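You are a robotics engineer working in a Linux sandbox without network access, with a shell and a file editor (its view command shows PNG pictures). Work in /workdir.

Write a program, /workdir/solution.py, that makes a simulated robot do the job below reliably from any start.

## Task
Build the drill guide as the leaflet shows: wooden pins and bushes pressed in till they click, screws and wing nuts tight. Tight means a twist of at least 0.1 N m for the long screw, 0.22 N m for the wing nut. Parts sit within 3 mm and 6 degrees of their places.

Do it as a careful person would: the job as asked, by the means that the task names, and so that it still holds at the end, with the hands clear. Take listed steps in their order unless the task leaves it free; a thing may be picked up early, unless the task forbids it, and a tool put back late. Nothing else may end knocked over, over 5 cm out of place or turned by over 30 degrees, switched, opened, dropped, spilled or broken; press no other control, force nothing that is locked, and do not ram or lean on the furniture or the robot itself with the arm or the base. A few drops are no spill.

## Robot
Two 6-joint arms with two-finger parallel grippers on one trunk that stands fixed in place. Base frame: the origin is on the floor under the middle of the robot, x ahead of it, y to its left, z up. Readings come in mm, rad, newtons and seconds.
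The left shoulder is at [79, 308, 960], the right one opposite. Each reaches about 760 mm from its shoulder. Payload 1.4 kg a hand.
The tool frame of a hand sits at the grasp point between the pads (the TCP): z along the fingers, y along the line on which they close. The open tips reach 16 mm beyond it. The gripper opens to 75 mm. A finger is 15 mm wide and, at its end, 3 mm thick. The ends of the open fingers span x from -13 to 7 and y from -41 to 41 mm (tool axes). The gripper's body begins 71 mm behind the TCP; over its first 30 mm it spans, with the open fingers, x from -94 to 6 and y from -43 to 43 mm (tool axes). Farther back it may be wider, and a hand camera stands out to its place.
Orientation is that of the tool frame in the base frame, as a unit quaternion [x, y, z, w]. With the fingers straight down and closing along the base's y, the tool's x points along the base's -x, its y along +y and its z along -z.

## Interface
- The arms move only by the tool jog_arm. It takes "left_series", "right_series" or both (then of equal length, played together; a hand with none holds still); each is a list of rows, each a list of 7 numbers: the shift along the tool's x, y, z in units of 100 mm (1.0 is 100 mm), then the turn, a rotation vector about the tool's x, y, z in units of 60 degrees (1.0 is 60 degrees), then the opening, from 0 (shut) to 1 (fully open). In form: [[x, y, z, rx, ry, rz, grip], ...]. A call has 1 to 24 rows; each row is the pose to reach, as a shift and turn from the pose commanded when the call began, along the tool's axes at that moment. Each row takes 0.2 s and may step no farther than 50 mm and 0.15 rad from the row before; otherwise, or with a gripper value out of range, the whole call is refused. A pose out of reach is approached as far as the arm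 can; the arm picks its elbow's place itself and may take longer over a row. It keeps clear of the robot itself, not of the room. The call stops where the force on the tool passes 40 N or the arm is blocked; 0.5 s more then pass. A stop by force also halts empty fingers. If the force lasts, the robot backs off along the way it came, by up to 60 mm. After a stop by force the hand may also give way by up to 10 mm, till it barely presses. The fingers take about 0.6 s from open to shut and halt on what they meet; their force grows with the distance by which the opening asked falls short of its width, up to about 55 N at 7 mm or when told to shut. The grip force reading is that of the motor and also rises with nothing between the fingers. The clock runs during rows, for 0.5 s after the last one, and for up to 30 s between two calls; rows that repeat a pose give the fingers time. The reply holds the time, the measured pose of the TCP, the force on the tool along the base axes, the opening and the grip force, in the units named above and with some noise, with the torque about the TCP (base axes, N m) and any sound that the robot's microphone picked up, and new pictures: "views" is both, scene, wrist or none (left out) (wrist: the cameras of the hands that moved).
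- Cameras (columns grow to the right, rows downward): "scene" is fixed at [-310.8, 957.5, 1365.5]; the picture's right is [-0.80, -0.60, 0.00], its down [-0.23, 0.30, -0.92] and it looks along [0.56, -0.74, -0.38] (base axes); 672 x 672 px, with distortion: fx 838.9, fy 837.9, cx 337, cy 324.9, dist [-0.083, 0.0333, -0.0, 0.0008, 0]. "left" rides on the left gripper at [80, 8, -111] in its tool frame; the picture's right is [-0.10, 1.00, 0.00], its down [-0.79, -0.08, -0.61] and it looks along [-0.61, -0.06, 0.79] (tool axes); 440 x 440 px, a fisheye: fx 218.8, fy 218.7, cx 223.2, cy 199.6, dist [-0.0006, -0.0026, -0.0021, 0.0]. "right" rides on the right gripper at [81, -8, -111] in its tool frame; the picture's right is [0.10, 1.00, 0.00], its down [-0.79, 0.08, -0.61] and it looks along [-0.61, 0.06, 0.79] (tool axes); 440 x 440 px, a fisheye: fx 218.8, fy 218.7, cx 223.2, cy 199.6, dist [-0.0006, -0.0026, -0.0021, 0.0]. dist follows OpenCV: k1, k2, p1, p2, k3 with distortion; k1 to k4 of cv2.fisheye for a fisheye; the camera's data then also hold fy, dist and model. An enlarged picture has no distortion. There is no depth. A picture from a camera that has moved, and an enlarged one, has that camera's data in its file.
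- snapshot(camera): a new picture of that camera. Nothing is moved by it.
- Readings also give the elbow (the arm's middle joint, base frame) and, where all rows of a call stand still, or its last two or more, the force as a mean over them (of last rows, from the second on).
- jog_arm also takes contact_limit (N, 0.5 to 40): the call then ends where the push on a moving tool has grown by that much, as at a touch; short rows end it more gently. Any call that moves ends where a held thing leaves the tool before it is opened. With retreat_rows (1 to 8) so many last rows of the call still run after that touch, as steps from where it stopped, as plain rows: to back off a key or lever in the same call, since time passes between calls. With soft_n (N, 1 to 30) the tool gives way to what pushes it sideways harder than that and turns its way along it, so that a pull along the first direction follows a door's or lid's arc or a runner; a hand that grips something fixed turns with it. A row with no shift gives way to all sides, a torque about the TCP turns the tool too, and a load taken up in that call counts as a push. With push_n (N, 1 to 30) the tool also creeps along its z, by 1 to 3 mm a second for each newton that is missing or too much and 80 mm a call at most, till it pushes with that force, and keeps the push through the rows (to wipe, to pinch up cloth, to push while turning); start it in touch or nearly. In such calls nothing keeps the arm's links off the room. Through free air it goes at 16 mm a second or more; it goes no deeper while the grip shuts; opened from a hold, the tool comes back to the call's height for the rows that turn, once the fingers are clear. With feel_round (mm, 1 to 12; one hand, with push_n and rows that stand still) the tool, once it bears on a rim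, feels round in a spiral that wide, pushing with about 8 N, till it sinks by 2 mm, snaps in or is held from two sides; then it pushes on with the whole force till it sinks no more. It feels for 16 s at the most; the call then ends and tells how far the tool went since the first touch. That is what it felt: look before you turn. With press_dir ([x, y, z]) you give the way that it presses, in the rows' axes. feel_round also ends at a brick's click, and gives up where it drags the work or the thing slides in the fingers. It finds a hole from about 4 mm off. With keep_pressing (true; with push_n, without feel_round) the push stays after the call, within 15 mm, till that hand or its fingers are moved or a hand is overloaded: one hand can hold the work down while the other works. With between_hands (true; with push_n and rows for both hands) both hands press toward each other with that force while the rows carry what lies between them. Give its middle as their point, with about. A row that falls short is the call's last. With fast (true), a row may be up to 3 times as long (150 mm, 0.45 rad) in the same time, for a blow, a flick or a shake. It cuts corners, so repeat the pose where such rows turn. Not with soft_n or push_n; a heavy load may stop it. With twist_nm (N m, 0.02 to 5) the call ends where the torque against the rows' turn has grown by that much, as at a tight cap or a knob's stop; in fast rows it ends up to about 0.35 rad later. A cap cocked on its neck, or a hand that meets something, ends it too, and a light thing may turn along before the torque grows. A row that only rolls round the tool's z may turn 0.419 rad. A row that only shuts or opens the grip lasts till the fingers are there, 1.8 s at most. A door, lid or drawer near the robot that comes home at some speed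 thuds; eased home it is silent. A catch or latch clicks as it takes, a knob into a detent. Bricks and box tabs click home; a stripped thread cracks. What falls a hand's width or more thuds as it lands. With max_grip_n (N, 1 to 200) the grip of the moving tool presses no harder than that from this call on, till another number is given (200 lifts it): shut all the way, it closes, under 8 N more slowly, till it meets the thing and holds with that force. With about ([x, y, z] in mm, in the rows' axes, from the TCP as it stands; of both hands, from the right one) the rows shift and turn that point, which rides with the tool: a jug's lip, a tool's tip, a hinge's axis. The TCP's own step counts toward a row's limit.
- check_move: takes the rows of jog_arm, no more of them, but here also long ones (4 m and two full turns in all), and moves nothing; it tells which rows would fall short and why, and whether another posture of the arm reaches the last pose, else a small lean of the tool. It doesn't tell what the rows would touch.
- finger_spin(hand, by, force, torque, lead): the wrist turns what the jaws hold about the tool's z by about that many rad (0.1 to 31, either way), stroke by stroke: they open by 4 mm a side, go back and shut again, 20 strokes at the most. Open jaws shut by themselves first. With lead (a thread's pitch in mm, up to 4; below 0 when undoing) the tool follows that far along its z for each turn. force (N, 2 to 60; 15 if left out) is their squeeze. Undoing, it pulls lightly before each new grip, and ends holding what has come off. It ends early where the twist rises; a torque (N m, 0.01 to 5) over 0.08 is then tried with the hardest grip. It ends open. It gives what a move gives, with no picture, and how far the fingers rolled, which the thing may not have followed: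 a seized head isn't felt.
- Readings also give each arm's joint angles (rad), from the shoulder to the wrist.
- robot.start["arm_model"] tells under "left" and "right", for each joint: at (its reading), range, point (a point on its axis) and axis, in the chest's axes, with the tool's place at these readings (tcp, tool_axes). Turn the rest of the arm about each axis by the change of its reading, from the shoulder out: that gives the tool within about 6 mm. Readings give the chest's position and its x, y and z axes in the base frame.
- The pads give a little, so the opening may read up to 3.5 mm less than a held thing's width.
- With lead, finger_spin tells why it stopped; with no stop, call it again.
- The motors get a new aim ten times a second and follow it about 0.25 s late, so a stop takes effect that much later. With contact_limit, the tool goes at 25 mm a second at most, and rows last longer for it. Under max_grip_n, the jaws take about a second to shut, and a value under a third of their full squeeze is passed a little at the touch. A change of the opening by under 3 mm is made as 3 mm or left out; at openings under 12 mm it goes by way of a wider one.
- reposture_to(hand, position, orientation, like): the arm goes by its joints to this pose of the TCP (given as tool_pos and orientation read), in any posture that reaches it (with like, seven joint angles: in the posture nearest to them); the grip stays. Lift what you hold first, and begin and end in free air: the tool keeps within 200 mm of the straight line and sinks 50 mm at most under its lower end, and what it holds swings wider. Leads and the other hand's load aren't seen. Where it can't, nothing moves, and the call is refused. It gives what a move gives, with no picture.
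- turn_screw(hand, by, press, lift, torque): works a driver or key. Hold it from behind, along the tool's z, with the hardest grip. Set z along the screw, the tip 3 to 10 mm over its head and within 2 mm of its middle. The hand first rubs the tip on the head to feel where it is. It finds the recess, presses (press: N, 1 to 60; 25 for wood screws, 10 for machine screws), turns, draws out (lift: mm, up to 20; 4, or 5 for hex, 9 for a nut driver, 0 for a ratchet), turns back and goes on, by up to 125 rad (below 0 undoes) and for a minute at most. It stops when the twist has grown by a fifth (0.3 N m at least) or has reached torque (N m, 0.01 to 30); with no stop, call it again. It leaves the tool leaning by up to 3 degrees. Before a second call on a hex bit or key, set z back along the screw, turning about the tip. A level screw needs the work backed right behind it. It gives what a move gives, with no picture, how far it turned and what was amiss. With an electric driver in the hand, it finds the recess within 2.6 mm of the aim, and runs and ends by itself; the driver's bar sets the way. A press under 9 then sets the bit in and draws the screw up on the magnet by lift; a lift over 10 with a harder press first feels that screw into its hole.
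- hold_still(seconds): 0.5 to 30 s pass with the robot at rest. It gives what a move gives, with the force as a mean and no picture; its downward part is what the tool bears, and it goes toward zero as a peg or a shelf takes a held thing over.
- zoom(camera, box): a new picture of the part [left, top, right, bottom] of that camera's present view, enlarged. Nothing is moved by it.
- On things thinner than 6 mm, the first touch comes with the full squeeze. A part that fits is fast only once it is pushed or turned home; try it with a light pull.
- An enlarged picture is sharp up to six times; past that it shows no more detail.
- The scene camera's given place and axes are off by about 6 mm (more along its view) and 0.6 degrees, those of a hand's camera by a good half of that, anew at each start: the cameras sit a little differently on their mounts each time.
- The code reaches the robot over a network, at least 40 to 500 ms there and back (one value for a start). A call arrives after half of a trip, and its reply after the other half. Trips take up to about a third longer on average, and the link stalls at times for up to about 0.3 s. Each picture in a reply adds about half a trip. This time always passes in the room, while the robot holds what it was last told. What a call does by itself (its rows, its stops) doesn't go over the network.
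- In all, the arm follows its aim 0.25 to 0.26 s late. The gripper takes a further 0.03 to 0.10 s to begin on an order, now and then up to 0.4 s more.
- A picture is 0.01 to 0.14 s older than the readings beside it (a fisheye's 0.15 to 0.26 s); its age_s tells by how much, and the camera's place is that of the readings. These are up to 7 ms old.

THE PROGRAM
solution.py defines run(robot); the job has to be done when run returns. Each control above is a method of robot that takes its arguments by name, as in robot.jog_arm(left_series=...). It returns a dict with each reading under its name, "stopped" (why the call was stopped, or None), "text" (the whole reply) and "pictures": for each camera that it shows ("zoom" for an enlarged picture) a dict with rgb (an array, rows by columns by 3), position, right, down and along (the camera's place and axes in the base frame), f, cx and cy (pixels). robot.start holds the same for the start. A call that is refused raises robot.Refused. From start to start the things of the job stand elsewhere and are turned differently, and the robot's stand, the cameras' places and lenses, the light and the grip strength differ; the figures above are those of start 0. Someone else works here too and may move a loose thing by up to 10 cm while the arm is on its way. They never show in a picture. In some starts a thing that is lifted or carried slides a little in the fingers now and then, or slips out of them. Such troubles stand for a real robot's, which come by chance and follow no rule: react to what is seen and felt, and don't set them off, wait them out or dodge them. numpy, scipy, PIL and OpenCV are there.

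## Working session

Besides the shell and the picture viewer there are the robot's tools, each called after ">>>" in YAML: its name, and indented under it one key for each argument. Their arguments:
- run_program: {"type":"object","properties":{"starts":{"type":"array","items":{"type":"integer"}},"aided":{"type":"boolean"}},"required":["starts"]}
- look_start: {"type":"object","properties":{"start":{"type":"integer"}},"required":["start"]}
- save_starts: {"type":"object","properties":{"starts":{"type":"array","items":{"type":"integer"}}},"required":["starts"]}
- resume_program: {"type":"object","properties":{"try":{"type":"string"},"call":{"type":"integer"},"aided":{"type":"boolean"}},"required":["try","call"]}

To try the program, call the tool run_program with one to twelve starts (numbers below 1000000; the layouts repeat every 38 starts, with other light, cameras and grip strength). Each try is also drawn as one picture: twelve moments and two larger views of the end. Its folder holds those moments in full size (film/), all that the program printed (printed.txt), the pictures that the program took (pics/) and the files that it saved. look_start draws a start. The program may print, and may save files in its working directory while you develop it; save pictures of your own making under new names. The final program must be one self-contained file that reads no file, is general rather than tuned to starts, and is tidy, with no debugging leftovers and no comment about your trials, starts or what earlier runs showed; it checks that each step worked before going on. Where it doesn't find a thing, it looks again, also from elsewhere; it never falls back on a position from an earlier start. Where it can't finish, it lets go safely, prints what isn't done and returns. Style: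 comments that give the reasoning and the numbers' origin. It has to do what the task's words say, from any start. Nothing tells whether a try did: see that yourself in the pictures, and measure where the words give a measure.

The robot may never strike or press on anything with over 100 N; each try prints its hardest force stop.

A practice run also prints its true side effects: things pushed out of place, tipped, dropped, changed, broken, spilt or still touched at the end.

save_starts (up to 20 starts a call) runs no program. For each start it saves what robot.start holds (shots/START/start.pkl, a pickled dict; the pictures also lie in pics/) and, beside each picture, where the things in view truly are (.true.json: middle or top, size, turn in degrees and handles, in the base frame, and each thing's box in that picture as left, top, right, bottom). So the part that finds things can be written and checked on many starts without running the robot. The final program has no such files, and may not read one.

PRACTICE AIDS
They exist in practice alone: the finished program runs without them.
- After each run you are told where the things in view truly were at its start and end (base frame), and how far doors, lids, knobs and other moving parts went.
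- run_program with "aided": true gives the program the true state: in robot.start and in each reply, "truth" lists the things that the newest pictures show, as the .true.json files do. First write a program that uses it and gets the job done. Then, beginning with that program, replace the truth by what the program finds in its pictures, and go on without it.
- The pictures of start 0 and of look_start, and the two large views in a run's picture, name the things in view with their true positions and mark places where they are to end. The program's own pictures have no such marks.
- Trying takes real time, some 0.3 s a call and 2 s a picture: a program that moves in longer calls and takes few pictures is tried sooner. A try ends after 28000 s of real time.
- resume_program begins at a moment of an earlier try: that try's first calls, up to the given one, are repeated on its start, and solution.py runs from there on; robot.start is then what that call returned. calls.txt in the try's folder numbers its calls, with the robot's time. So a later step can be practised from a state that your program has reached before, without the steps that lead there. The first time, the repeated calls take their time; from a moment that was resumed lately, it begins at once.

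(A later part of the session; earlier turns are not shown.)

```bash
cd /workdir && wc -l src/* && ls runs | tail -5 && cat solution.py | head -60
```

```text
   190 src/10_geometry.py
    70 src/20_bench.py
   276 src/30_arm.py
   178 src/40_views.py
   156 src/45_fit.py
   176 src/50_cell.py
   196 src/55_survey.py
   194 src/60_parts.py
   182 src/65_grasps.py
   146 src/70_handling.py
   223 src/75_seating.py
   101 src/78_turning.py
   130 src/80_staging.py
  2218 total
062_start1
063_start1
064_start1
065_start1
066_start1
import sys; sys.path.insert(0,'/workdir/dev')
from ex import *
def run(robot):
    cell,r,d=restore(robot,'/workdir/runs/065_start1/f17c.pk',1868)
    STATE['quiet']=('slide','push','state','pressed','lower','high','work')
    arm=cell.left; seat=SEATS[17]; thing=[t for t in cell.all('wing nut') if t.seat][0]
    board, tip = cell.all("board")[0], np.array([-1.0, 0, 17])
    centre = place(board.pose @ seat.local, 9 * Z)
    arm, tools = stroke_for(cell, thing, centre, 48, 180, tip); first=shifted(tools[0], -centre); print(lean_of(first))
    def tool(angle, height=0.0):
        axis = place(board.pose @ seat.local, (9 + height) * Z)
        return swung(shifted(first, axis), axis, -Z * np.radians(angle))
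    def sweep(start, end, height):
        return [tool(angle, height) for angle in np.linspace(start, end, int(np.ceil(abs(end - start) / STEP)) + 2)[1:]]
    now=lambda: np.degrees(heading(first[:3, 1]) - heading(arm.pose()[:3, 1])) % 360
    for hub,most in ((0,.45),(1,.8)):
        measure(cell,arm,thing,seat); a=(np.degrees(heading(first[:3, 1]) - heading(thing.pose[:3, 1]))-90*hub)%180; level=-5*hub
        print('nut at',a+90*hub)
        arm.follow(sweep(0,a,level+3)); arm.trim(tool(a,level),1.2,1.5,3); arm.grip(0); out=[]
        for k in range(22):
            arm.follow([tool(a+(k+1)*(1.5+1.5*hub),level)],wait=2); tz=arm.read('ft_torque')[2]; out.append('%.1f/%.2f/%.1f'%(now()-a,tz,arm.width()))
            if tz>most or arm.width()<36.5-25*hub: break
        print(hub,' '.join(out)); note('pic',(arm.close_up(place(thing.pose,thing.solid.corners),14),))
        b=now(); arm.follow([arm.pose()]); arm.grip(50); arm.follow(sweep(b,0,6))
    measure(cell,arm,thing,seat); print('nut at',np.degrees(heading(first[:3, 1]) - heading(thing.pose[:3, 1]))%180)
```

```bash
cd /workdir && cat src/78_turning.py && cat src/30_arm.py
```

```text
# ======================================================================================
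# Turning screws and nuts
# ======================================================================================

STEP = 7.5  # degrees of a stroke per row: half a turn is one call


def stroke_for(cell, thing, centre, opening, span, tip=TIP):
    """The arm and the tool poses of an easy clockwise stroke of the fingertips round a point.

    The more the hand leans, the farther it reaches, but the less of its pads is on the part.
    """
    obstacles, best = cell.obstacles(thing), (-np.inf, None, None)
    for arm, lean in itertools.product(cell.arms, (10, 16, 22, 28)):
        tools = np.array([pose(centre - R @ tip, R) for R in (hand_axes(yaw, lean) for yaw in np.arange(200, -200, -STEP))])
        slacks = arm.slack(tools)
        free = [slack > 0.08 and obstacles.around(arm, shifted(T, 3 * Z), opening) > 0.2 for T, slack in zip(tools, slacks)]
        for first in range(len(tools)):
            count = min((free[first:] + [False]).index(False), round(span / STEP) + 1)
            worth = count - lean + 10 * min(slacks[first:first + count].min(initial=1), 0.3)
            if count > 5 and worth > best[0]:
                best = worth, arm, tools[first:first + count]
    if best[1] is None:
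        raise Trouble(f"no hand can turn the {thing.kind}")
    return best[1:]


def tighten_screw(cell, thing, seat):
    """Turns a screw by its head, with the fingertips on the plate, till it will go no farther.

    The pads slip on the head at about 0.14 N m. That is over the twist that is asked and
    does the thread no harm, so the screw is tight once strokes meet 0.1 N m from their start.
    """
    under_head = place(cell.all("board")[0].pose @ seat.local, 38 * Z)
    arm, tools = stroke_for(cell, thing, under_head, 20, 160)
    arm.opening = 24
    cell.travel(arm, shifted(tools[0], 20 * Z))
    height, _ = measure(cell, arm, thing, seat)
    tools = pose(place(cell.all("board")[0].pose @ seat.local, 38 * Z) - under_head) @ tools
    arm.opening = 20
    arm.follow(arm.line(shifted(tools[0], 7 * Z), 5))
    arm.trim(shifted(tools[0], 7 * Z), up=4)
    tools = pose(-Z * lower(arm, tools[0], 5, 1.8)) @ tools
    pressed, turned, stops = pose(-1.5 * Z) @ tools, 0, 0
    while stops < 3 and turned < 9 * 360:
        width = arm.grip(0)
        stopped = arm.follow(pressed[1:], wait=0, twist_nm=0.1)
        reached = int(np.argmin([gap(arm.pose(), T)[1] for T in tools]))
        note("stroke", turned, width, reached, (arm.pose() - tools[reached])[:3, 3], arm.bearing(), bool(stopped))
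        turned, stops = turned + STEP * reached, (stops + 1 if stopped else 0)
        if stopped:
            arm.follow(pressed[reached:reached + 4])
        arm.grip(20)
        arm.follow(pressed[reached::-1])
        if arm.pose()[2, 3] > tools[0][2, 3] + 1:
            lower(arm, tools[0], 0.5, 1.8)
    rise(arm, 20)
    return stops >= 3 and measure(cell, arm, thing, seat)[0] < 2



def tighten_nut(cell, thing, seat):
    """Turns a wing nut down, by the tips of its wings, till strokes meet 0.3 N m from their start.

    Where the arm cannot make half a turn, it makes quarters and takes every other by the hub.
    """
    board, tip = cell.all("board")[0], np.array([-1.0, 0, 17])
    centre = place(board.pose @ seat.local, 9 * Z)  # there the pads meet the wings all the way down
    arm, tools = stroke_for(cell, thing, centre, 48, 180, tip)
    span, first = 180 if len(tools) > 180 / STEP else 90, shifted(tools[0], -centre)

    def tool(angle, height=0.0):
        axis = place(board.pose @ seat.local, (9 + height) * Z)
        return swung(shifted(first, axis), axis, -Z * np.radians(angle))

    def sweep(start, end, height):
        return [tool(angle, height) for angle in np.linspace(start, end, int(np.ceil(abs(end - start) / STEP)) + 2)[1:]]

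    arm.opening = 50
    cell.travel(arm, tool(0, 22))
    stops = 0
    for _ in range(int(9 * 360 / span)):
        height, support = measure(cell, arm, thing, seat)
        ahead = np.degrees(heading(first[:3, 1]) - heading(thing.pose[:3, 1])) + 12
        start, by_hub = ahead % span - 12, ahead % 180 >= span
        level = height - 5 * by_hub - min(height, 3) * (not by_hub)
        arm.follow(sweep(0, start, level + 3))
        arm.trim(tool(start, level), 1.2, 2.5, 2)
        width = arm.grip(0)
        stopped = arm.follow(sweep(start, span, level - 1), wait=0, twist_nm=0.3)
        reached = np.degrees(heading(first[:3, 1]) - heading(arm.pose()[:3, 1])) % 360
        note("stroke", height, support, start, by_hub, width, reached, (arm.pose() - tool(reached, level))[:3, 3], arm.bearing(), arm.read("ft_torque")[2], arm.width(), bool(stopped))
        thing.pose = swung(thing.pose, thing.pose[:3, 3], -Z * np.radians(reached - start))
        stops = stops + 1 if stopped else 0
        arm.grip(50)
        if stops == 2:
            break
        arm.follow(sweep(reached, 0, level + 4))
    rise(arm, 20)
    return stops == 2 and measure(cell, arm, thing, seat)[0] < 2

# ======================================================================================
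# The arms
# ======================================================================================

# Joint ranges and link lengths are those of robot.start["arm_model"], written for the six
# joints that move: base yaw, shoulder, elbow, wrist pitch, wrist yaw, roll.
JOINT_LOW = np.array([-2.5, -1.536, -1.536, -1.536, -1.536, -2.059])
JOINT_HIGH = np.array([2.5, 2.059, 1.483, 1.536, 1.536, 2.059])
JOINT_AXES = np.array([Z, Y, Y, Y, Z, X])
LINKS = np.array([(20, 0, 0), (0, 0, 264), (245, 0, 60), (74, 0, 0), (0, 0, 0), (166.3, 0, -44)], float)
TOOL_AXES = np.array([[0, 0, 1.0], [0, 1, 0], [-1, 0, 0]])
STIFFNESS = np.array([72, 72, 72, 9, 8, 10.0])  # N m per rad, from pressing on the mat
FLEX = 0.25  # mm per N: by so much the readings go on down when the tool is held up
LINK_MASSES = np.array([0, 1.4, 1.0, 0.45, 0.4, 0.7])  # kg, rough: they only shape the sag


def chain(q):
    """The frame of each link at its joint, and last the tool's pose, from the arm's foot."""
    frames, R, p = [], np.eye(3), np.zeros(3)
    for angle, axis, link in zip(q, JOINT_AXES, LINKS):
        R = R @ turn(axis * angle)
        frames.append(pose(p, R))
        p = p + R @ link
    return frames + [pose(p, R @ TOOL_AXES)]


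def joints_for(T):
    """Joint angles for a tool pose (or a stack of them), elbow up. Out of reach, the arm is stretched."""
    wrist = T[..., :3, 3] - 166.3 * T[..., :3, 2] - 44 * T[..., :3, 0]
    yaw = np.arctan2(wrist[..., 1], wrist[..., 0])
    cos, sin = np.cos(yaw)[..., None], np.sin(yaw)[..., None]
    outward, sideways = cos * T[..., 0, :3] + sin * T[..., 1, :3], cos * T[..., 1, :3] - sin * T[..., 0, :3]
    side, roll = np.arcsin(np.clip(sideways[..., 2], -1, 1)), np.arctan2(sideways[..., 0], sideways[..., 1])
    pitch = np.arctan2(-T[..., 2, 2], outward[..., 2])
    out, up = np.hypot(wrist[..., 0], wrist[..., 1]) - 20 - 74 * np.cos(pitch), wrist[..., 2] + 74 * np.sin(pitch)
    upper, fore = 264, np.hypot(245, 60)
    bend = np.arccos(np.clip((out ** 2 + up ** 2 - upper ** 2 - fore ** 2) / (2 * upper * fore), -1, 1))
    shoulder = np.arctan2(out, up) - np.arctan2(fore * np.sin(bend), upper + fore * np.cos(bend))
    elbow = bend - np.arctan2(245, 60)
    return np.stack([yaw, shoulder, elbow, pitch - shoulder - elbow, side, roll], -1)


def weight_torques(q):
    """What the arm's own weight puts on each joint, N m."""
    frames = chain(q)
    origins = np.array([frame[:3, 3] for frame in frames]) / 1000
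    weights = np.outer(LINK_MASSES, -9.81 * Z)
    moments = np.cross((origins[:-1] + origins[1:]) / 2, weights)
    about_joints = np.cumsum(moments[::-1], 0)[::-1] - np.cross(origins[:-1], np.cumsum(weights[::-1], 0)[::-1])
    return np.array([frame[:3, :3] @ axis @ m for frame, axis, m in zip(frames, JOINT_AXES, about_joints)])


def levers(q):
    """How far (m) the fingertips move for one rad of each joint."""
    frames = chain(q)
    tip = place(frames[-1], 12 * Z)
    return np.array([np.cross(frame[:3, :3] @ axis, tip - frame[:3, 3]) for frame, axis in zip(frames, JOINT_AXES)]) / 1000


USUAL_TORQUES = weight_torques([0, 0.7, -0.2, 0.9, 0, 0])  # at work over the mat


def finger_pieces(opening):
    """The two fingers as convex pieces in the tool's frame: a blunt tip, a wedge and a long heel.

    The tips end at 16 mm, but are felt to touch about 1 mm sooner.
    """
    sections = [(17, -5, 3), (-11, -30, 7.5), (-35, -54, 17), (-48, -96, 22), (-71, -96, 28)]  # z, back edge, thickness
    return [np.vstack([block((back, 6.5), side * (opening / 2 + np.array([0, thick])), (z,))
                       for z, back, thick in piece])
            for side in (-1, 1) for piece in (sections[:2], sections[1:3], sections[2:])]


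HAND_PIECES = [block((-96, 8), (-45, 45), (-88, -66)), block((-74, -14), (-30, 30), (-205, -88))]
CAMERA_PIECES = [np.array([(x, y, z) for x, z in ((82, -137), (99, -124), (87, -106), (70, -119)) for y in (-22, 22)], float),
                 block((-14, 72), (-14, 14), (-128, -116))]

# An arm's errors: its foot's place (3), joint zeros (6), sag per N m (6), the camera's seat
# (3 + 3) and the foot's tilt (2). The spreads follow the figures given for the robot.
ERROR_SPREAD = np.r_[150, 150, 3, [0.02] * 6, 1e-5, 0.0015, 0.0015, 0.008, 0.008, 1e-5,
                     [3.5] * 3, [0.007] * 3, [0.012] * 2]


class Arm:
    """One arm. Its methods take and give true poses in the bench's frame."""

    def __init__(self, robot, name, latest):
        self.robot, self.name, self.latest = robot, name, latest
        self.side = 1 if name == "left" else -1
        self.foot = np.array([60.0, 300.0 * self.side, 960.0])
        self.errors = np.zeros(len(ERROR_SPREAD))
        self.lens = {key: value for key, value in robot.start["pictures"][name].items() if key != "rgb"}
        self.mount = inverse(self.read_pose()) @ shifted(camera_pose(self.lens), -self.foot)
        self.opening, self.aim = 75.0, self.read_pose()
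        self.held, self.hold = None, None  # what the fingers hold, and its pose in the tool's frame
        self.span, self.taken_from = 0.0, None  # the opening with which it was taken, and how it lay
        self.free = 0.0  # the upward force that is read with nothing borne
        self.heard = ""  # the sounds that came with this arm's moves

    # ---- between readings and truth

    def read(self, what):
        return self.latest[f"{self.name}_{what}"]

    def read_pose(self):
        axes = Rotation.from_quat(self.read("orientation")).as_matrix()
        return pose(np.array(self.read("tool_pos")) - self.foot, axes)

    def base(self):
        return self.foot + self.errors[:3]

    def stand(self, errors):
        return pose(self.foot + errors[:3], turn((*errors[21:23], 0)))

    def flange(self, q, torques, errors):
        return self.stand(errors) @ chain(q + errors[3:9] + errors[9:15] * torques)[-1]

    def seat(self, errors):
        return pose(errors[15:18], turn(errors[18:21]))

    def true_pose(self, reading):
        q = joints_for(reading)
        return self.flange(q, weight_torques(q), self.errors)

    def joints(self, T):
        """The joint readings at which the tool truly is at T."""
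        q = joints_for(inverse(self.stand(self.errors)) @ T) - self.errors[3:9]
        return q - self.errors[9:15] * weight_torques(q)

    def pose(self):
        return self.true_pose(self.read_pose())

    def eye(self):
        """The camera's true pose in the tool's frame."""
        return self.mount @ self.seat(self.errors)

    def width(self):
        return self.read("gripper_width")

    def slack(self, T):
        """How far (rad) the joints stay from their limits and from a straight elbow at T."""
        q = joints_for(inverse(self.stand(self.errors)) @ T)
        read = q - self.errors[3:9] - self.errors[9:15] * USUAL_TORQUES
        straight = np.minimum(q[..., 2], read[..., 2]) + np.arctan2(245, 60) - 0.25
        return np.minimum(np.minimum(read - JOINT_LOW, JOINT_HIGH - read).min(-1), straight)

    def off_body(self, T):
        """The room (mm) that is left at T between the hand and the robot's own shelf and feet.

        check_move shows that it keeps the camera's middle 40 mm from them, and the fingers,
        counted as wide open, 20 mm. The shelf ends 90 mm ahead of the shoulders and 90 mm
        under them; the camera keeps 50 mm higher still, or the shelf would block its view.
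        """
        points = place(self.aim_for(T), np.vstack([self.mount[:3, 3], *finger_pieces(75)]))
        points[0, 2] -= 50
        shelf = np.hypot(np.maximum(points[:, 0] - 90, 0), np.maximum(points[:, 2] + 90, 0))
        room = np.minimum(shelf, np.hypot(points[:, 0], points[:, 1]) - 50)
        return min(room[0] - 40, room[1:].min() - 20)

    # ---- moving

    def call(self, control, **arguments):
        reply = getattr(self.robot, control)(**arguments)
        self.latest.update(reply)
        self.heard += f"{reply.get('heard') or ''} "
        if reply.get("heard"):  # DEV
            note("HEARD", reply["heard"])  # DEV
        if self.held and self.opening == 0 and abs(self.width() - self.span) > 2.5:
            self.span = self.width()
            self.anchor()
            raise Lost(self.held, "has slipped in the fingers" if self.span > 1.5 else "has slipped out of the fingers")
        return reply

    def jog(self, rows, **options):
        return self.call("jog_arm", **{f"{self.name}_series": rows}, **options)

    def send(self, aims, **options):
        """Runs through aims, given as the poses that would be read. Returns why it stopped early, if it did."""
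        path = [self.aim]
        for aim in aims:
            distance, angle = gap(path[-1], aim)
            count = int(np.ceil(max(distance / 48, angle / 0.146, 1)))
            path += [blend(path[-1], aim, i / count) for i in range(1, count)] + [aim]
        for first in range(1, len(path), 24):
            steps = inverse(self.aim) @ path[first:first + 24]
            reply = self.jog([[*(T[:3, 3] / 100).tolist(), *(turn_vector(T) / np.radians(60)).tolist(),
                               self.opening / 75] for T in steps], **options)
            if reply["stopped"] or "out of reach" in reply["text"]:
                self.anchor()
                return reply["stopped"] or "a pose was out of reach"
            self.aim = path[first + len(steps) - 1]
        return None

    def anchor(self):
        """Makes the present pose the commanded one, where that is no longer known."""
        self.call("reposture_to", hand=self.name, position=self.read("tool_pos"),
                  orientation=self.read("orientation"), like=self.read("joint angles"))
        self.aim = self.read_pose()

    def aim_for(self, T, push=0.0):
        """What to aim at for the tool to be at T and to push down there (N)."""
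        q = self.joints(T)
        return chain(q - levers(q) @ Z * push / STIFFNESS)[-1]

    def line(self, goal, step=20.0, swing=0.12):
        start = self.pose()
        distance, angle = gap(start, goal)
        count = int(np.ceil(max(distance / step, angle / swing, 1)))
        return [blend(start, goal, (i + 1) / count) for i in range(count)]

    def follow(self, poses, wait=2, **options):
        """Runs through poses, bearing what is held. The rows of waiting let the arm come to rest."""
        weight = WEIGHTS.get(self.held.kind, 0) if self.held else 0
        aims = [self.aim_for(T, -weight) for T in poses]
        return self.send(aims + aims[-1:] * wait, **options)

    def aim_moved(self, shift, push=0.0):
        """The aim moved on by a shift (mm) and by more downward push (N).

        Sideways shifts go mostly to the soft wrist joints: the friction of shoulder and elbow
        would swallow them, and in touch they then change the downward push least.
        """
        arms = levers(joints_for(self.read_pose()))
        yields = arms / STIFFNESS[:, None]
        force = np.linalg.solve(arms.T @ yields, np.multiply(shift, (1, 1, 0)) / 1000) - push * Z
        return chain(joints_for(shifted(self.aim, Z * shift[2])) + yields @ force)[-1]

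    def nudge(self, shift=(0, 0, 0), push=0.0, rows=1, wait=2):
        goal = self.aim_moved(shift, push)
        return self.send([blend(self.aim, goal, min((i + 1) / rows, 1)) for i in range(rows + wait)])

    def wiggle(self, *radii):
        """Circles the aim round its place. In touch that is a sideways force of 1 N for 4 mm."""
        return self.send([self.aim_moved(point) for radius in radii for point in circle(radius, 0, count=6)] + [self.aim] * 2)

    def trim(self, goal, across=0.6, up=1.5, tries=5):
        """Takes out the few mm by which friction and sag leave the tool off a pose."""
        for _ in range(tries):
            miss = goal[:3, 3] - self.pose()[:3, 3]
            off = np.array([np.hypot(*miss[:2]) > across] * 2 + [abs(miss[2]) > up])
            if not off.any() or self.nudge(np.clip(miss * off * 0.9, -6, 6)):
                break

    def relax(self):
        """Takes the push off, so that the arm does not spring when it lets go, but stays in touch."""
        load = self.bearing() - self.free
        if load > 2:
            rest, rows = shifted(self.read_pose(), Z * FLEX * (load - 1)), int(load / 4) + 2
            self.send([blend(self.aim, rest, min((i + 1) / rows, 1)) for i in range(rows + 1)])

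    def bearing(self):
        """The upward force on the tool. It is good to about 1 N; the sideways ones are not."""
        return self.read("contact_force")[2]

    def grip(self, opening, **options):
        """Moves the fingers alone and returns the opening that they reach."""
        self.opening = float(np.clip(opening, 0, 75))
        self.jog([[0.0] * 6 + [self.opening / 75]] * 3, **options)
        return self.width()

    # ---- looking

    def snapshot(self):
        return View(self, self.robot.snapshot(camera=self.name)["pictures"][self.name])

    def close_up(self, points, margin=6.0):
        """An enlarged picture that holds the given points, with a margin in mm."""
        local = place(inverse(self.pose() @ self.eye()), np.atleast_2d(points))
        pixels = project(self.lens, local)
        half = np.ptp(pixels, axis=0).max() / 2 + margin * self.lens["f"] / np.linalg.norm(local, axis=1).min()
        half = np.clip(half, 37, 150)  # a box of 74 px is the sixfold enlargement
        centre = np.clip((pixels.min(0) + pixels.max(0)) / 2, half, 439 - half)
        box = np.r_[centre - half, centre + half].tolist()
        return View(self, self.robot.zoom(camera=self.name, box=box)["pictures"]["zoom"])
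```

```bash
cd /workdir && cat src/70_handling.py src/75_seating.py
```

```text
# ======================================================================================
# Taking and putting
# ======================================================================================

HOVER = 22.0  # mm over a grasp: the fingers do not hide the part yet
TIP = np.array([2.0, 0, 17])  # in the tool's frame: what touches first at a usual lean
SURE = 0.33  # the bare mat bears a part's edges out to 0.25 at the most
SLABS = ("board", "fence", "plate")


def slab_fit(solid, T, views, cover=(), reach=3.0, pivot=None):
    return fit(solid, T, views, freedom((3 * X, 3 * Y, 0.4 * Z), (0.02 * Z,)), reach, cover, pivot)


def look_at(cell, arm, thing):
    """Updates a part's pose from close by. False where it is not there."""
    if thing.kind in SLABS:
        view, cover = arm.snapshot(), neighbours(cell, thing, thing.middle)
        guesses = [thing.pose @ flat_pose(0, 0, 0, yaw) for yaw in np.radians((-3, -1.5, 0, 1.5, 3))]
        T = search(thing.solid, guesses, [view], grid(8, 1.5), cover, most=200)[0]
        T, support = slab_fit(thing.solid, T, [view], cover)
    else:
        view = arm.close_up(place(thing.pose, thing.solid.corners), 12)
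        T, support = recognise(cell, thing.kind, thing.middle, [view], view_grid(view, thing.middle, 9, 0.8, 0.55), thing)
    note("look", thing.kind, (view, thing.solid, T), support, place(T, thing.solid.middle) - thing.middle, tilt_of(T))
    if support > SURE:
        thing.pose = nearest_alike(thing.kind, T, thing.pose)
    return support > SURE


def come_down(arm, goal, floor):
    """Lowers the open hand to a grasp. For a very low one it feels for the floor."""
    arm.follow(arm.line(shifted(goal, 4 * Z), 6))
    arm.trim(shifted(goal, 4 * Z), up=4.5)
    room = place(goal, finger_points(arm.opening))[:, 2].min() - floor
    lower(arm, goal, room + 4 if place(goal, 12 * Z)[2] - floor < 6.5 else 0, 1.8)
    if arm.bearing() - arm.free < 1.8:
        arm.trim(goal, 1.5, 1.8)
    elif np.hypot(*(goal - arm.pose())[:2, 3]) > 2:  # leaning fingers skid forward as they touch
        level = arm.pose()[2, 3] - goal[2, 3] + 0.7
        arm.relax()
        arm.trim(shifted(goal, level * Z), 1.5, 1.5, 3)


def lower(arm, goal, depth, most, touching=False):
    """Goes down past `goal` by up to `depth`, holding its x and y, till something bears `most` N.

    Returns how far below the goal the tool has come. Unless it may be touching already, its
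    first readings tell what force is read with nothing borne.
    """
    readings = [arm.bearing()]
    for _ in range(30):
        if not touching:
            arm.free = np.median(readings[:3])
        miss, load = goal[:3, 3] - arm.pose()[:3, 3], readings[-1] - arm.free
        sunk = miss[2] - FLEX * max(load, 0)
        note("lower", miss, load)
        if sunk > depth - 0.7 or load > most:
            break
        across = np.clip(miss * (0.7, 0.7, 0), -2, 2)
        # In free air a step of the aim goes straight down; in touch it has to be a straight force.
        stopped = (arm.nudge(push=min(1.5 + load / 3, 0.7 + most - load), wait=1) if load > 1.8
                   else arm.nudge(across - Z * min(depth - sunk + 0.5, 3.0 if sunk < 3 else 5.0), wait=1))
        if stopped:
            raise Trouble(f"the {arm.name} hand was stopped on its way down: {stopped}")
        readings.append(arm.bearing())
    return sunk


def rise(arm, height):
    """Straight up, slowly at first, as the fingers or the part may still be between things."""
    start = arm.pose()
    steps = [shifted(start, Z * dz) for dz in np.arange(3, height + 1, 4.0)]
    return arm.follow([T for T in steps if arm.slack(T) > 0] or [start])


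def take(cell, thing, grasp):
    """Takes a part with a planned grasp. False where the part turns out to lie otherwise."""
    arm, expected = grasp.arm, thing.pose
    arm.opening = grasp.opening
    cell.travel(arm, shifted(grasp.pose, HOVER * Z))
    if not look_at(cell, arm, thing):
        raise Lost(thing, "is not where it was seen")
    goal = thing.pose @ inverse(expected) @ grasp.pose
    if gap(goal, grasp.pose)[0] > 8 or gap(goal, grasp.pose)[1] > 0.12 or np.isinf(cramp(cell.obstacles(thing), arm, shifted(goal, 1.5 * Z), arm.opening)):
        return False
    come_down(arm, goal, floor_at(cell, thing.middle[None], thing)[0])
    before = arm.pose()
    width = arm.grip(0)
    note("grip", width, grasp.width, (inverse(goal) @ before)[:3, 3], (inverse(before) @ arm.pose())[:3, 3])
    if not grasp.width - 4 < width < grasp.width + 2.5:
        thing.failures += 1
        let_go(cell, arm, grasp.opening)
        return False
    # The pads centre the part; along and across them it is where the hand came to rest.
    arm.held, arm.hold = thing, pose((inverse(blend(before, arm.pose(), 0.5)) @ goal)[:3, 3] * (1, 0, 1)) @ grasp.hold
    arm.span, arm.taken_from = width, thing.pose
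    rise(arm, 28)
    return True


def let_go(cell, arm, opening):
    arm.relax()
    arm.grip(opening)
    if arm.held:
        arm.held.pose, arm.held = arm.pose() @ arm.hold, None
    rise(arm, HOVER)


def put_down(cell, arm, target, opening):
    """Sets the held part down on a level top, by touch."""
    cell.travel(arm, shifted(target @ inverse(arm.hold), 10 * Z))
    look_in_hand(arm, arm.close_up(place(arm.pose() @ arm.hold, arm.held.solid.corners), 12))
    goal = target @ inverse(arm.hold)
    arm.follow(arm.line(shifted(goal, 4 * Z), 3))
    lower(arm, goal, 10, 2.2 + WEIGHTS.get(arm.held.kind, 0))
    thing = arm.held
    let_go(cell, arm, opening)
    if thing.kind in RIGHTS_ITSELF and tilt_of(thing.pose) < 35:
        thing.pose = swung(thing.pose, thing.pose[:3, 3], unit(np.cross(thing.pose[:3, 2], Z)) * np.radians(tilt_of(thing.pose)))
    thing.pose = let_down(cell, thing.kind, thing.pose, thing)


def look_in_hand(arm, view, afresh=True):
    """Updates the hold from a picture.

    afresh: the part has been carried, so it may have slid down or turned between the pads.
    """
    solid, T = arm.held.solid, view.tool @ arm.hold
    closing, pad = view.tool[:3, 1], place(view.tool, 11 * Z)
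    level = unit(np.cross(closing, Z))
    shifts = (2 * Z, 2.5 * unit(pad - view.eye)) if afresh else ()
    free = freedom((*shifts, 0.6 * level, 0.5 * closing), (0.015 * closing, 0.015 * level, 0.02 * Z))
    guesses = [(T, 0)]
    if afresh:
        slides = np.array([up * Z + side * closing for up in np.arange(-7, 7.1, 0.5) for side in (-1, -0.5, 0, 0.5, 1)])
        guesses += [(search(solid, [swung(T, pad, closing * angle)], [view], slides, most=200)[0], 0.02 + 0.6 * abs(angle))
                    for angle in (0, -0.06, 0.06, -0.13, 0.13)]
    fits = [(*fit(solid, guess, [view], free, 1.2 if afresh else 0.6, pivot=pad), doubt) for guess, doubt in guesses]
    T, support, _ = max(fits, key=lambda result: result[1] - result[2])
    note("in hand", arm.held.kind, (view, solid, T), support, (T - view.tool @ arm.hold)[:3, 3], np.degrees(turn_vector(inverse(arm.hold) @ inverse(view.tool) @ T)))
    if support < 0.25:
        raise Lost(arm.held, "does not sit in the fingers as it was taken")
    arm.hold = inverse(view.tool) @ T


# ======================================================================================
# Setting a part into its seat
# ======================================================================================

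class Seat:
    """Where a part belongs, in the board's frame.

    travel: how far it goes down after it has met the rim of its hole, or the top of its peg.
    caught: from that depth on it cannot tip out any more. early: how much sooner than at the
    bottom the hand may let go.
    """

    def __init__(self, kind, position, travel, caught, early, push=6):
        self.kind, self.local, self.travel, self.caught, self.early = kind, pose(position), travel, caught, early
        self.push, self.entered, self.depth = push, 3.5 if kind in SLABS else 1.3, travel - early + 2

    def poses(self, cell):
        """All poses in which the part is right."""
        T = cell.all("board")[0].pose @ self.local
        return T @ SPINS if self.kind in ROUND or self.kind == "wing nut" else np.array(flips(self.kind, T))

    def places(self, cell, thing):
        return Places(cell, thing, self.poses(cell), early=self.early,
                      measure=turning_strain if self.kind == "wing nut" else fine_strain)


# The leaflet's steps 2 to 10, in its order.
SEATS = ([Seat("pin", (40, y, 9), 12, 5, 2, 14) for y in (48, -48)]
         + [Seat("fence", (40, 0, 21), 32, 8, 1, 8), Seat("plate", (30, 0, 41), 12, 5, 1, 9)]
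         + [Seat("screw", (40, y, 15), 38, 8, 24) for y in (80, -80)]
         + [Seat("red bush" if i % 2 else "blue bush", (17, 96 - 32 * i, 43), 10, 5, 0) for i in range(7)]
         + [Seat("stop block", (0, y, 21), 29, 14, 1) for y in (155, -155)]
         + [Seat("washer", (0, y, 41), 9, 3, 4) for y in (155, -155)]
         + [Seat("wing nut", (0, y, 43), 7, 1.5, 3) for y in (155, -155)]
         + [Seat("index pin", (41, 0, 43), 10, 4, 2)])
ON_PLATE = ("screw", "blue bush", "red bush", "index pin")


def sight_work(cell, kind, views, point, reach=7.0):
    """Fits what a part of this kind is set onto; the whole work is moved with it.

    Only what is rigid with the part's seat is fitted; all else just hides things.
    Its height is left as it is: the arm knows that better than a picture's scale tells it.
    Returns how well the pictures bear the fit out.
    """
    rigid = ("plate",) if kind in ON_PLATE else ("board", "pin", "fence")
    members = [thing for thing in cell.things if thing.kind in rigid and (thing.seat or thing.kind == "board")]
    solid = Solid.joined([(thing.solid, inverse(members[0].pose) @ thing.pose) for thing in members])
    solid.middle = place(inverse(members[0].pose), point)
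    arm = views[0].arm
    if arm.held:
        arm.held.pose = views[0].tool @ arm.hold
    cover = [(thing.solid, thing.pose) for thing in cell.things if thing not in members
             and np.linalg.norm(thing.middle - point) < thing.solid.radius + 90]
    T = search(solid, [members[0].pose], views, view_grid(views[-1], point, reach, reach / 8, 0), cover, most=200)[0]
    T, support = fit(solid, T, views, freedom((3 * X, 3 * Y), (0.012 * Z,)), max(reach / 4, 0.8), cover)
    note("work", kind, (views[-1], solid, T), support, place(T, solid.middle) - point, np.degrees(heading(T[:3, 0])))
    if support > 0.45:
        cell.move(members[0], T)
    return support


class Setting:
    """A held part on its way into its seat, where it is to lie in the pose `target`."""

    def __init__(self, cell, arm, seat, target):
        self.cell, self.arm, self.seat, self.thing = cell, arm, seat, arm.held
        self.board = cell.all("board")[0]
        self.local = inverse(self.board.pose) @ target
        self.touch = 2.2 + WEIGHTS.get(seat.kind, 0)  # N

    def entry(self):
        """The part's pose where it meets the rim of its hole, or the top of its peg."""
        return shifted(self.board.pose @ self.local, self.seat.travel * Z)

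    def mouth(self):
        """The tool's pose for that."""
        return self.entry() @ inverse(self.arm.hold)

    def picture(self):
        return self.arm.close_up(place(self.arm.pose() @ self.arm.hold, self.thing.solid.corners), 16)

    def first_look(self, offset):
        self.cell.travel(self.arm, shifted(self.mouth(), offset))
        views = [self.arm.snapshot()] + ([] if self.thing.kind in SLABS else [self.picture()])
        look_in_hand(self.arm, views[-1])
        sight_work(self.cell, self.thing.kind, views, self.entry()[:3, 3])

    def feel_level(self):
        """Sets the part down beside its seat, to learn where along the camera's ray it is held.

        One camera cannot tell a part that is lower from one that is nearer; a touch can.
        """
        arm, obstacles = self.arm, self.cell.obstacles()
        # Only across the ray is the part's place sure enough for it to miss the hole.
        across = unit(np.cross((self.entry() - self.mouth() @ arm.eye())[:3, 3], Z))
        aside = max(6 * across, -6 * across, key=lambda v: obstacles.around(arm, shifted(self.mouth(), v), arm.width()))
        self.first_look(14 * Z + aside)
        beside = shifted(self.mouth(), aside)
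        arm.follow(arm.line(shifted(beside, 6 * Z), 6))
        arm.trim(shifted(beside, 6 * Z), 1.5, 5)
        depth = lower(arm, beside, 10, self.touch)
        ray = (beside @ arm.hold - beside @ arm.eye())[:3, 3]
        note("felt", depth, arm.bearing() - arm.free)
        arm.hold = inverse(beside) @ shifted(beside @ arm.hold, ray / ray[2] * depth)

    def try_mouth(self):
        """Comes down on the seat from just above. Returns how deep the part goes at a light touch."""
        arm = self.arm
        if self.thing.kind in SLABS:
            # A slab would hide the pins, so it is looked at on their near side.
            self.first_look(12 * Z - 42 * self.board.pose[:3, 0])
            arm.follow(arm.line(shifted(self.mouth(), 8 * Z), 8))
        else:
            arm.follow([shifted(arm.pose(), 4 * Z), shifted(self.mouth(), 4 * Z)])
            view = self.picture()
            look_in_hand(arm, view, afresh=False)
            sight_work(self.cell, self.thing.kind, [view], self.entry()[:3, 3], 3)
        arm.trim(shifted(self.mouth(), 4 * Z), 0.7, 5, 3)
        depth = lower(arm, self.mouth(), self.seat.depth, self.touch)
        note("hop", (arm.pose() - self.mouth())[:3, 3], depth)
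        return depth

    def catch_thread(self):
        """Turns a nut on the stud's end under a light push, then tries it with a light pull."""
        arm, start, obstacles = self.arm, self.arm.pose(), self.cell.obstacles()
        stroke = [swung(start, (start @ arm.hold)[:3, 3], -Z * np.radians(STEP * i)) for i in range(24)]
        stroke[1:] = itertools.takewhile(lambda T: arm.slack(T) > 0.05 and obstacles.around(arm, T, 40) > 0, stroke[1:])
        arm.send([arm.aim_for(T, push=3) for T in stroke], twist_nm=0.4)
        end = arm.pose()
        arm.follow([shifted(end, height * Z) for height in (3, 6, 9)])  # 9 mm pull with about 3 N
        note("caught", len(stroke), (end - start)[:3, 3], (arm.pose() - end)[:3, 3], arm.bearing() - arm.free, (self.picture(),))
        if arm.pose()[2, 3] < end[2, 3] + 4:
            arm.follow([end])
            return True
        arm.follow([shifted(T, 9 * Z) for T in stroke[::-1]])
        return False

    def set_in(self):
        """Returns whether the part has gone in so far that it cannot tip out.

        The arm is too soft to slide a part to its hole (it sticks, then jumps), so each try
        comes from above.
        """
        if self.thing.kind not in SLABS:
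            self.feel_level()
        for _ in range(6):
            depth = self.try_mouth()
            if self.thing.kind == "wing nut":
                if self.catch_thread():
                    return True
                continue
            if depth > self.seat.entered:
                depth = lower(self.arm, self.mouth(), self.seat.depth, self.seat.push, touching=True)
                note("pushed", (self.arm.pose() - self.mouth())[:3, 3], depth, (self.picture(),))
            if self.seat.entered < depth < self.seat.caught:
                self.arm.wiggle(5, 9)
                depth = lower(self.arm, self.mouth(), self.seat.depth, self.seat.push, touching=True)
                note("wiggled", (self.arm.pose() - self.mouth())[:3, 3], depth, (self.picture(),))
            if depth > self.seat.caught:
                return True
        return False


def reach_for(cell, point, tip, opening, *without):
    """The arm, and its pose, that puts a point of the tool on a point of the bench most easily."""
    obstacles, best = cell.obstacles(*without), (np.inf, None, None)
    axes = [hand_axes(yaw, lean) for yaw in range(-120, 121, 15) for lean in range(-15, 46, 5)]
    tools = np.array([pose(point - R @ tip, R) for R in axes])
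    for arm in cell.arms:
        costs = strain(arm, tools)
        for i in np.argsort(costs)[:40]:
            if costs[i] < best[0]:
                best = min(best, (costs[i] + cramp(obstacles, arm, tools[i], opening), arm, tools[i]), key=lambda b: b[0])
    if best[1] is None:
        raise Trouble(f"no hand gets at the place {point.round()}")
    return best[1:]


def measure(cell, arm, thing, seat):
    """How high (mm) a part stands over its seat, and how well the picture shows it there."""
    board = cell.all("board")[0]
    local = inverse(board.pose) @ nearest_alike(thing.kind, board.pose @ seat.local, thing.pose)
    thing.pose = board.pose @ local
    view = arm.close_up(place(thing.pose, thing.solid.corners), 14)
    sight_work(cell, thing.kind, [view], thing.pose[:3, 3] + seat.travel * Z)
    home, cover = board.pose @ local, neighbours(cell, thing, thing.middle)
    turns = np.radians(np.arange(-90, 90, 7.5) if thing.kind == "wing nut" else [0])
    T = search(thing.solid, [home @ flat_pose(0, 0, 0, yaw) for yaw in turns], [view], np.outer(np.arange(-2, seat.travel + 1, 0.4), Z), cover, most=200)[0]
    free = freedom((3 * Z, 0.3 * X, 0.3 * Y), (0.02 * X, 0.02 * Y, 0.05 * Z))
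    thing.pose, support = fit(thing.solid, T, [view], free, 1, cover, pivot=home[:3, 3] + seat.travel * Z)
    note("high", (view, thing.solid, thing.pose), support, (thing.pose - home)[:3, 3])
    return (thing.pose - home)[2, 3], support


def press(cell, thing, seat, force):
    """Presses on a part's top with the fingertips."""
    opening, tip = 9 if "bush" in thing.kind else 0, TIP

    def top():
        return place(thing.pose, thing.solid.high[2] * Z)

    arm, T = reach_for(cell, top(), tip, opening, thing)
    arm.opening = 24
    cell.travel(arm, shifted(T, 12 * Z))
    measure(cell, arm, thing, seat)
    arm.grip(opening)
    T = shifted(T, top() - place(T, tip))
    arm.follow(arm.line(shifted(T, 3 * Z), 4))
    arm.trim(shifted(T, 3 * Z), 1.0, 5)
    lower(arm, T, 8, 2.2)
    arm.heard = ""
    for _ in range(16):
        load = arm.bearing() - arm.free
        note("push", (arm.pose() - T)[:3, 3], load)
        if "snap" in arm.heard or load > force or arm.nudge(push=min(4, force + 1.5 - load), rows=2, wait=0):
            break
    note("pressed", (arm.close_up([top(), top() - 20 * Z], 16),))
    arm.follow([blend(arm.pose(), shifted(T, 12 * Z), share) for share in (0.3, 0.6, 1)])
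    arm.grip(24)
    return measure(cell, arm, thing, seat)
```

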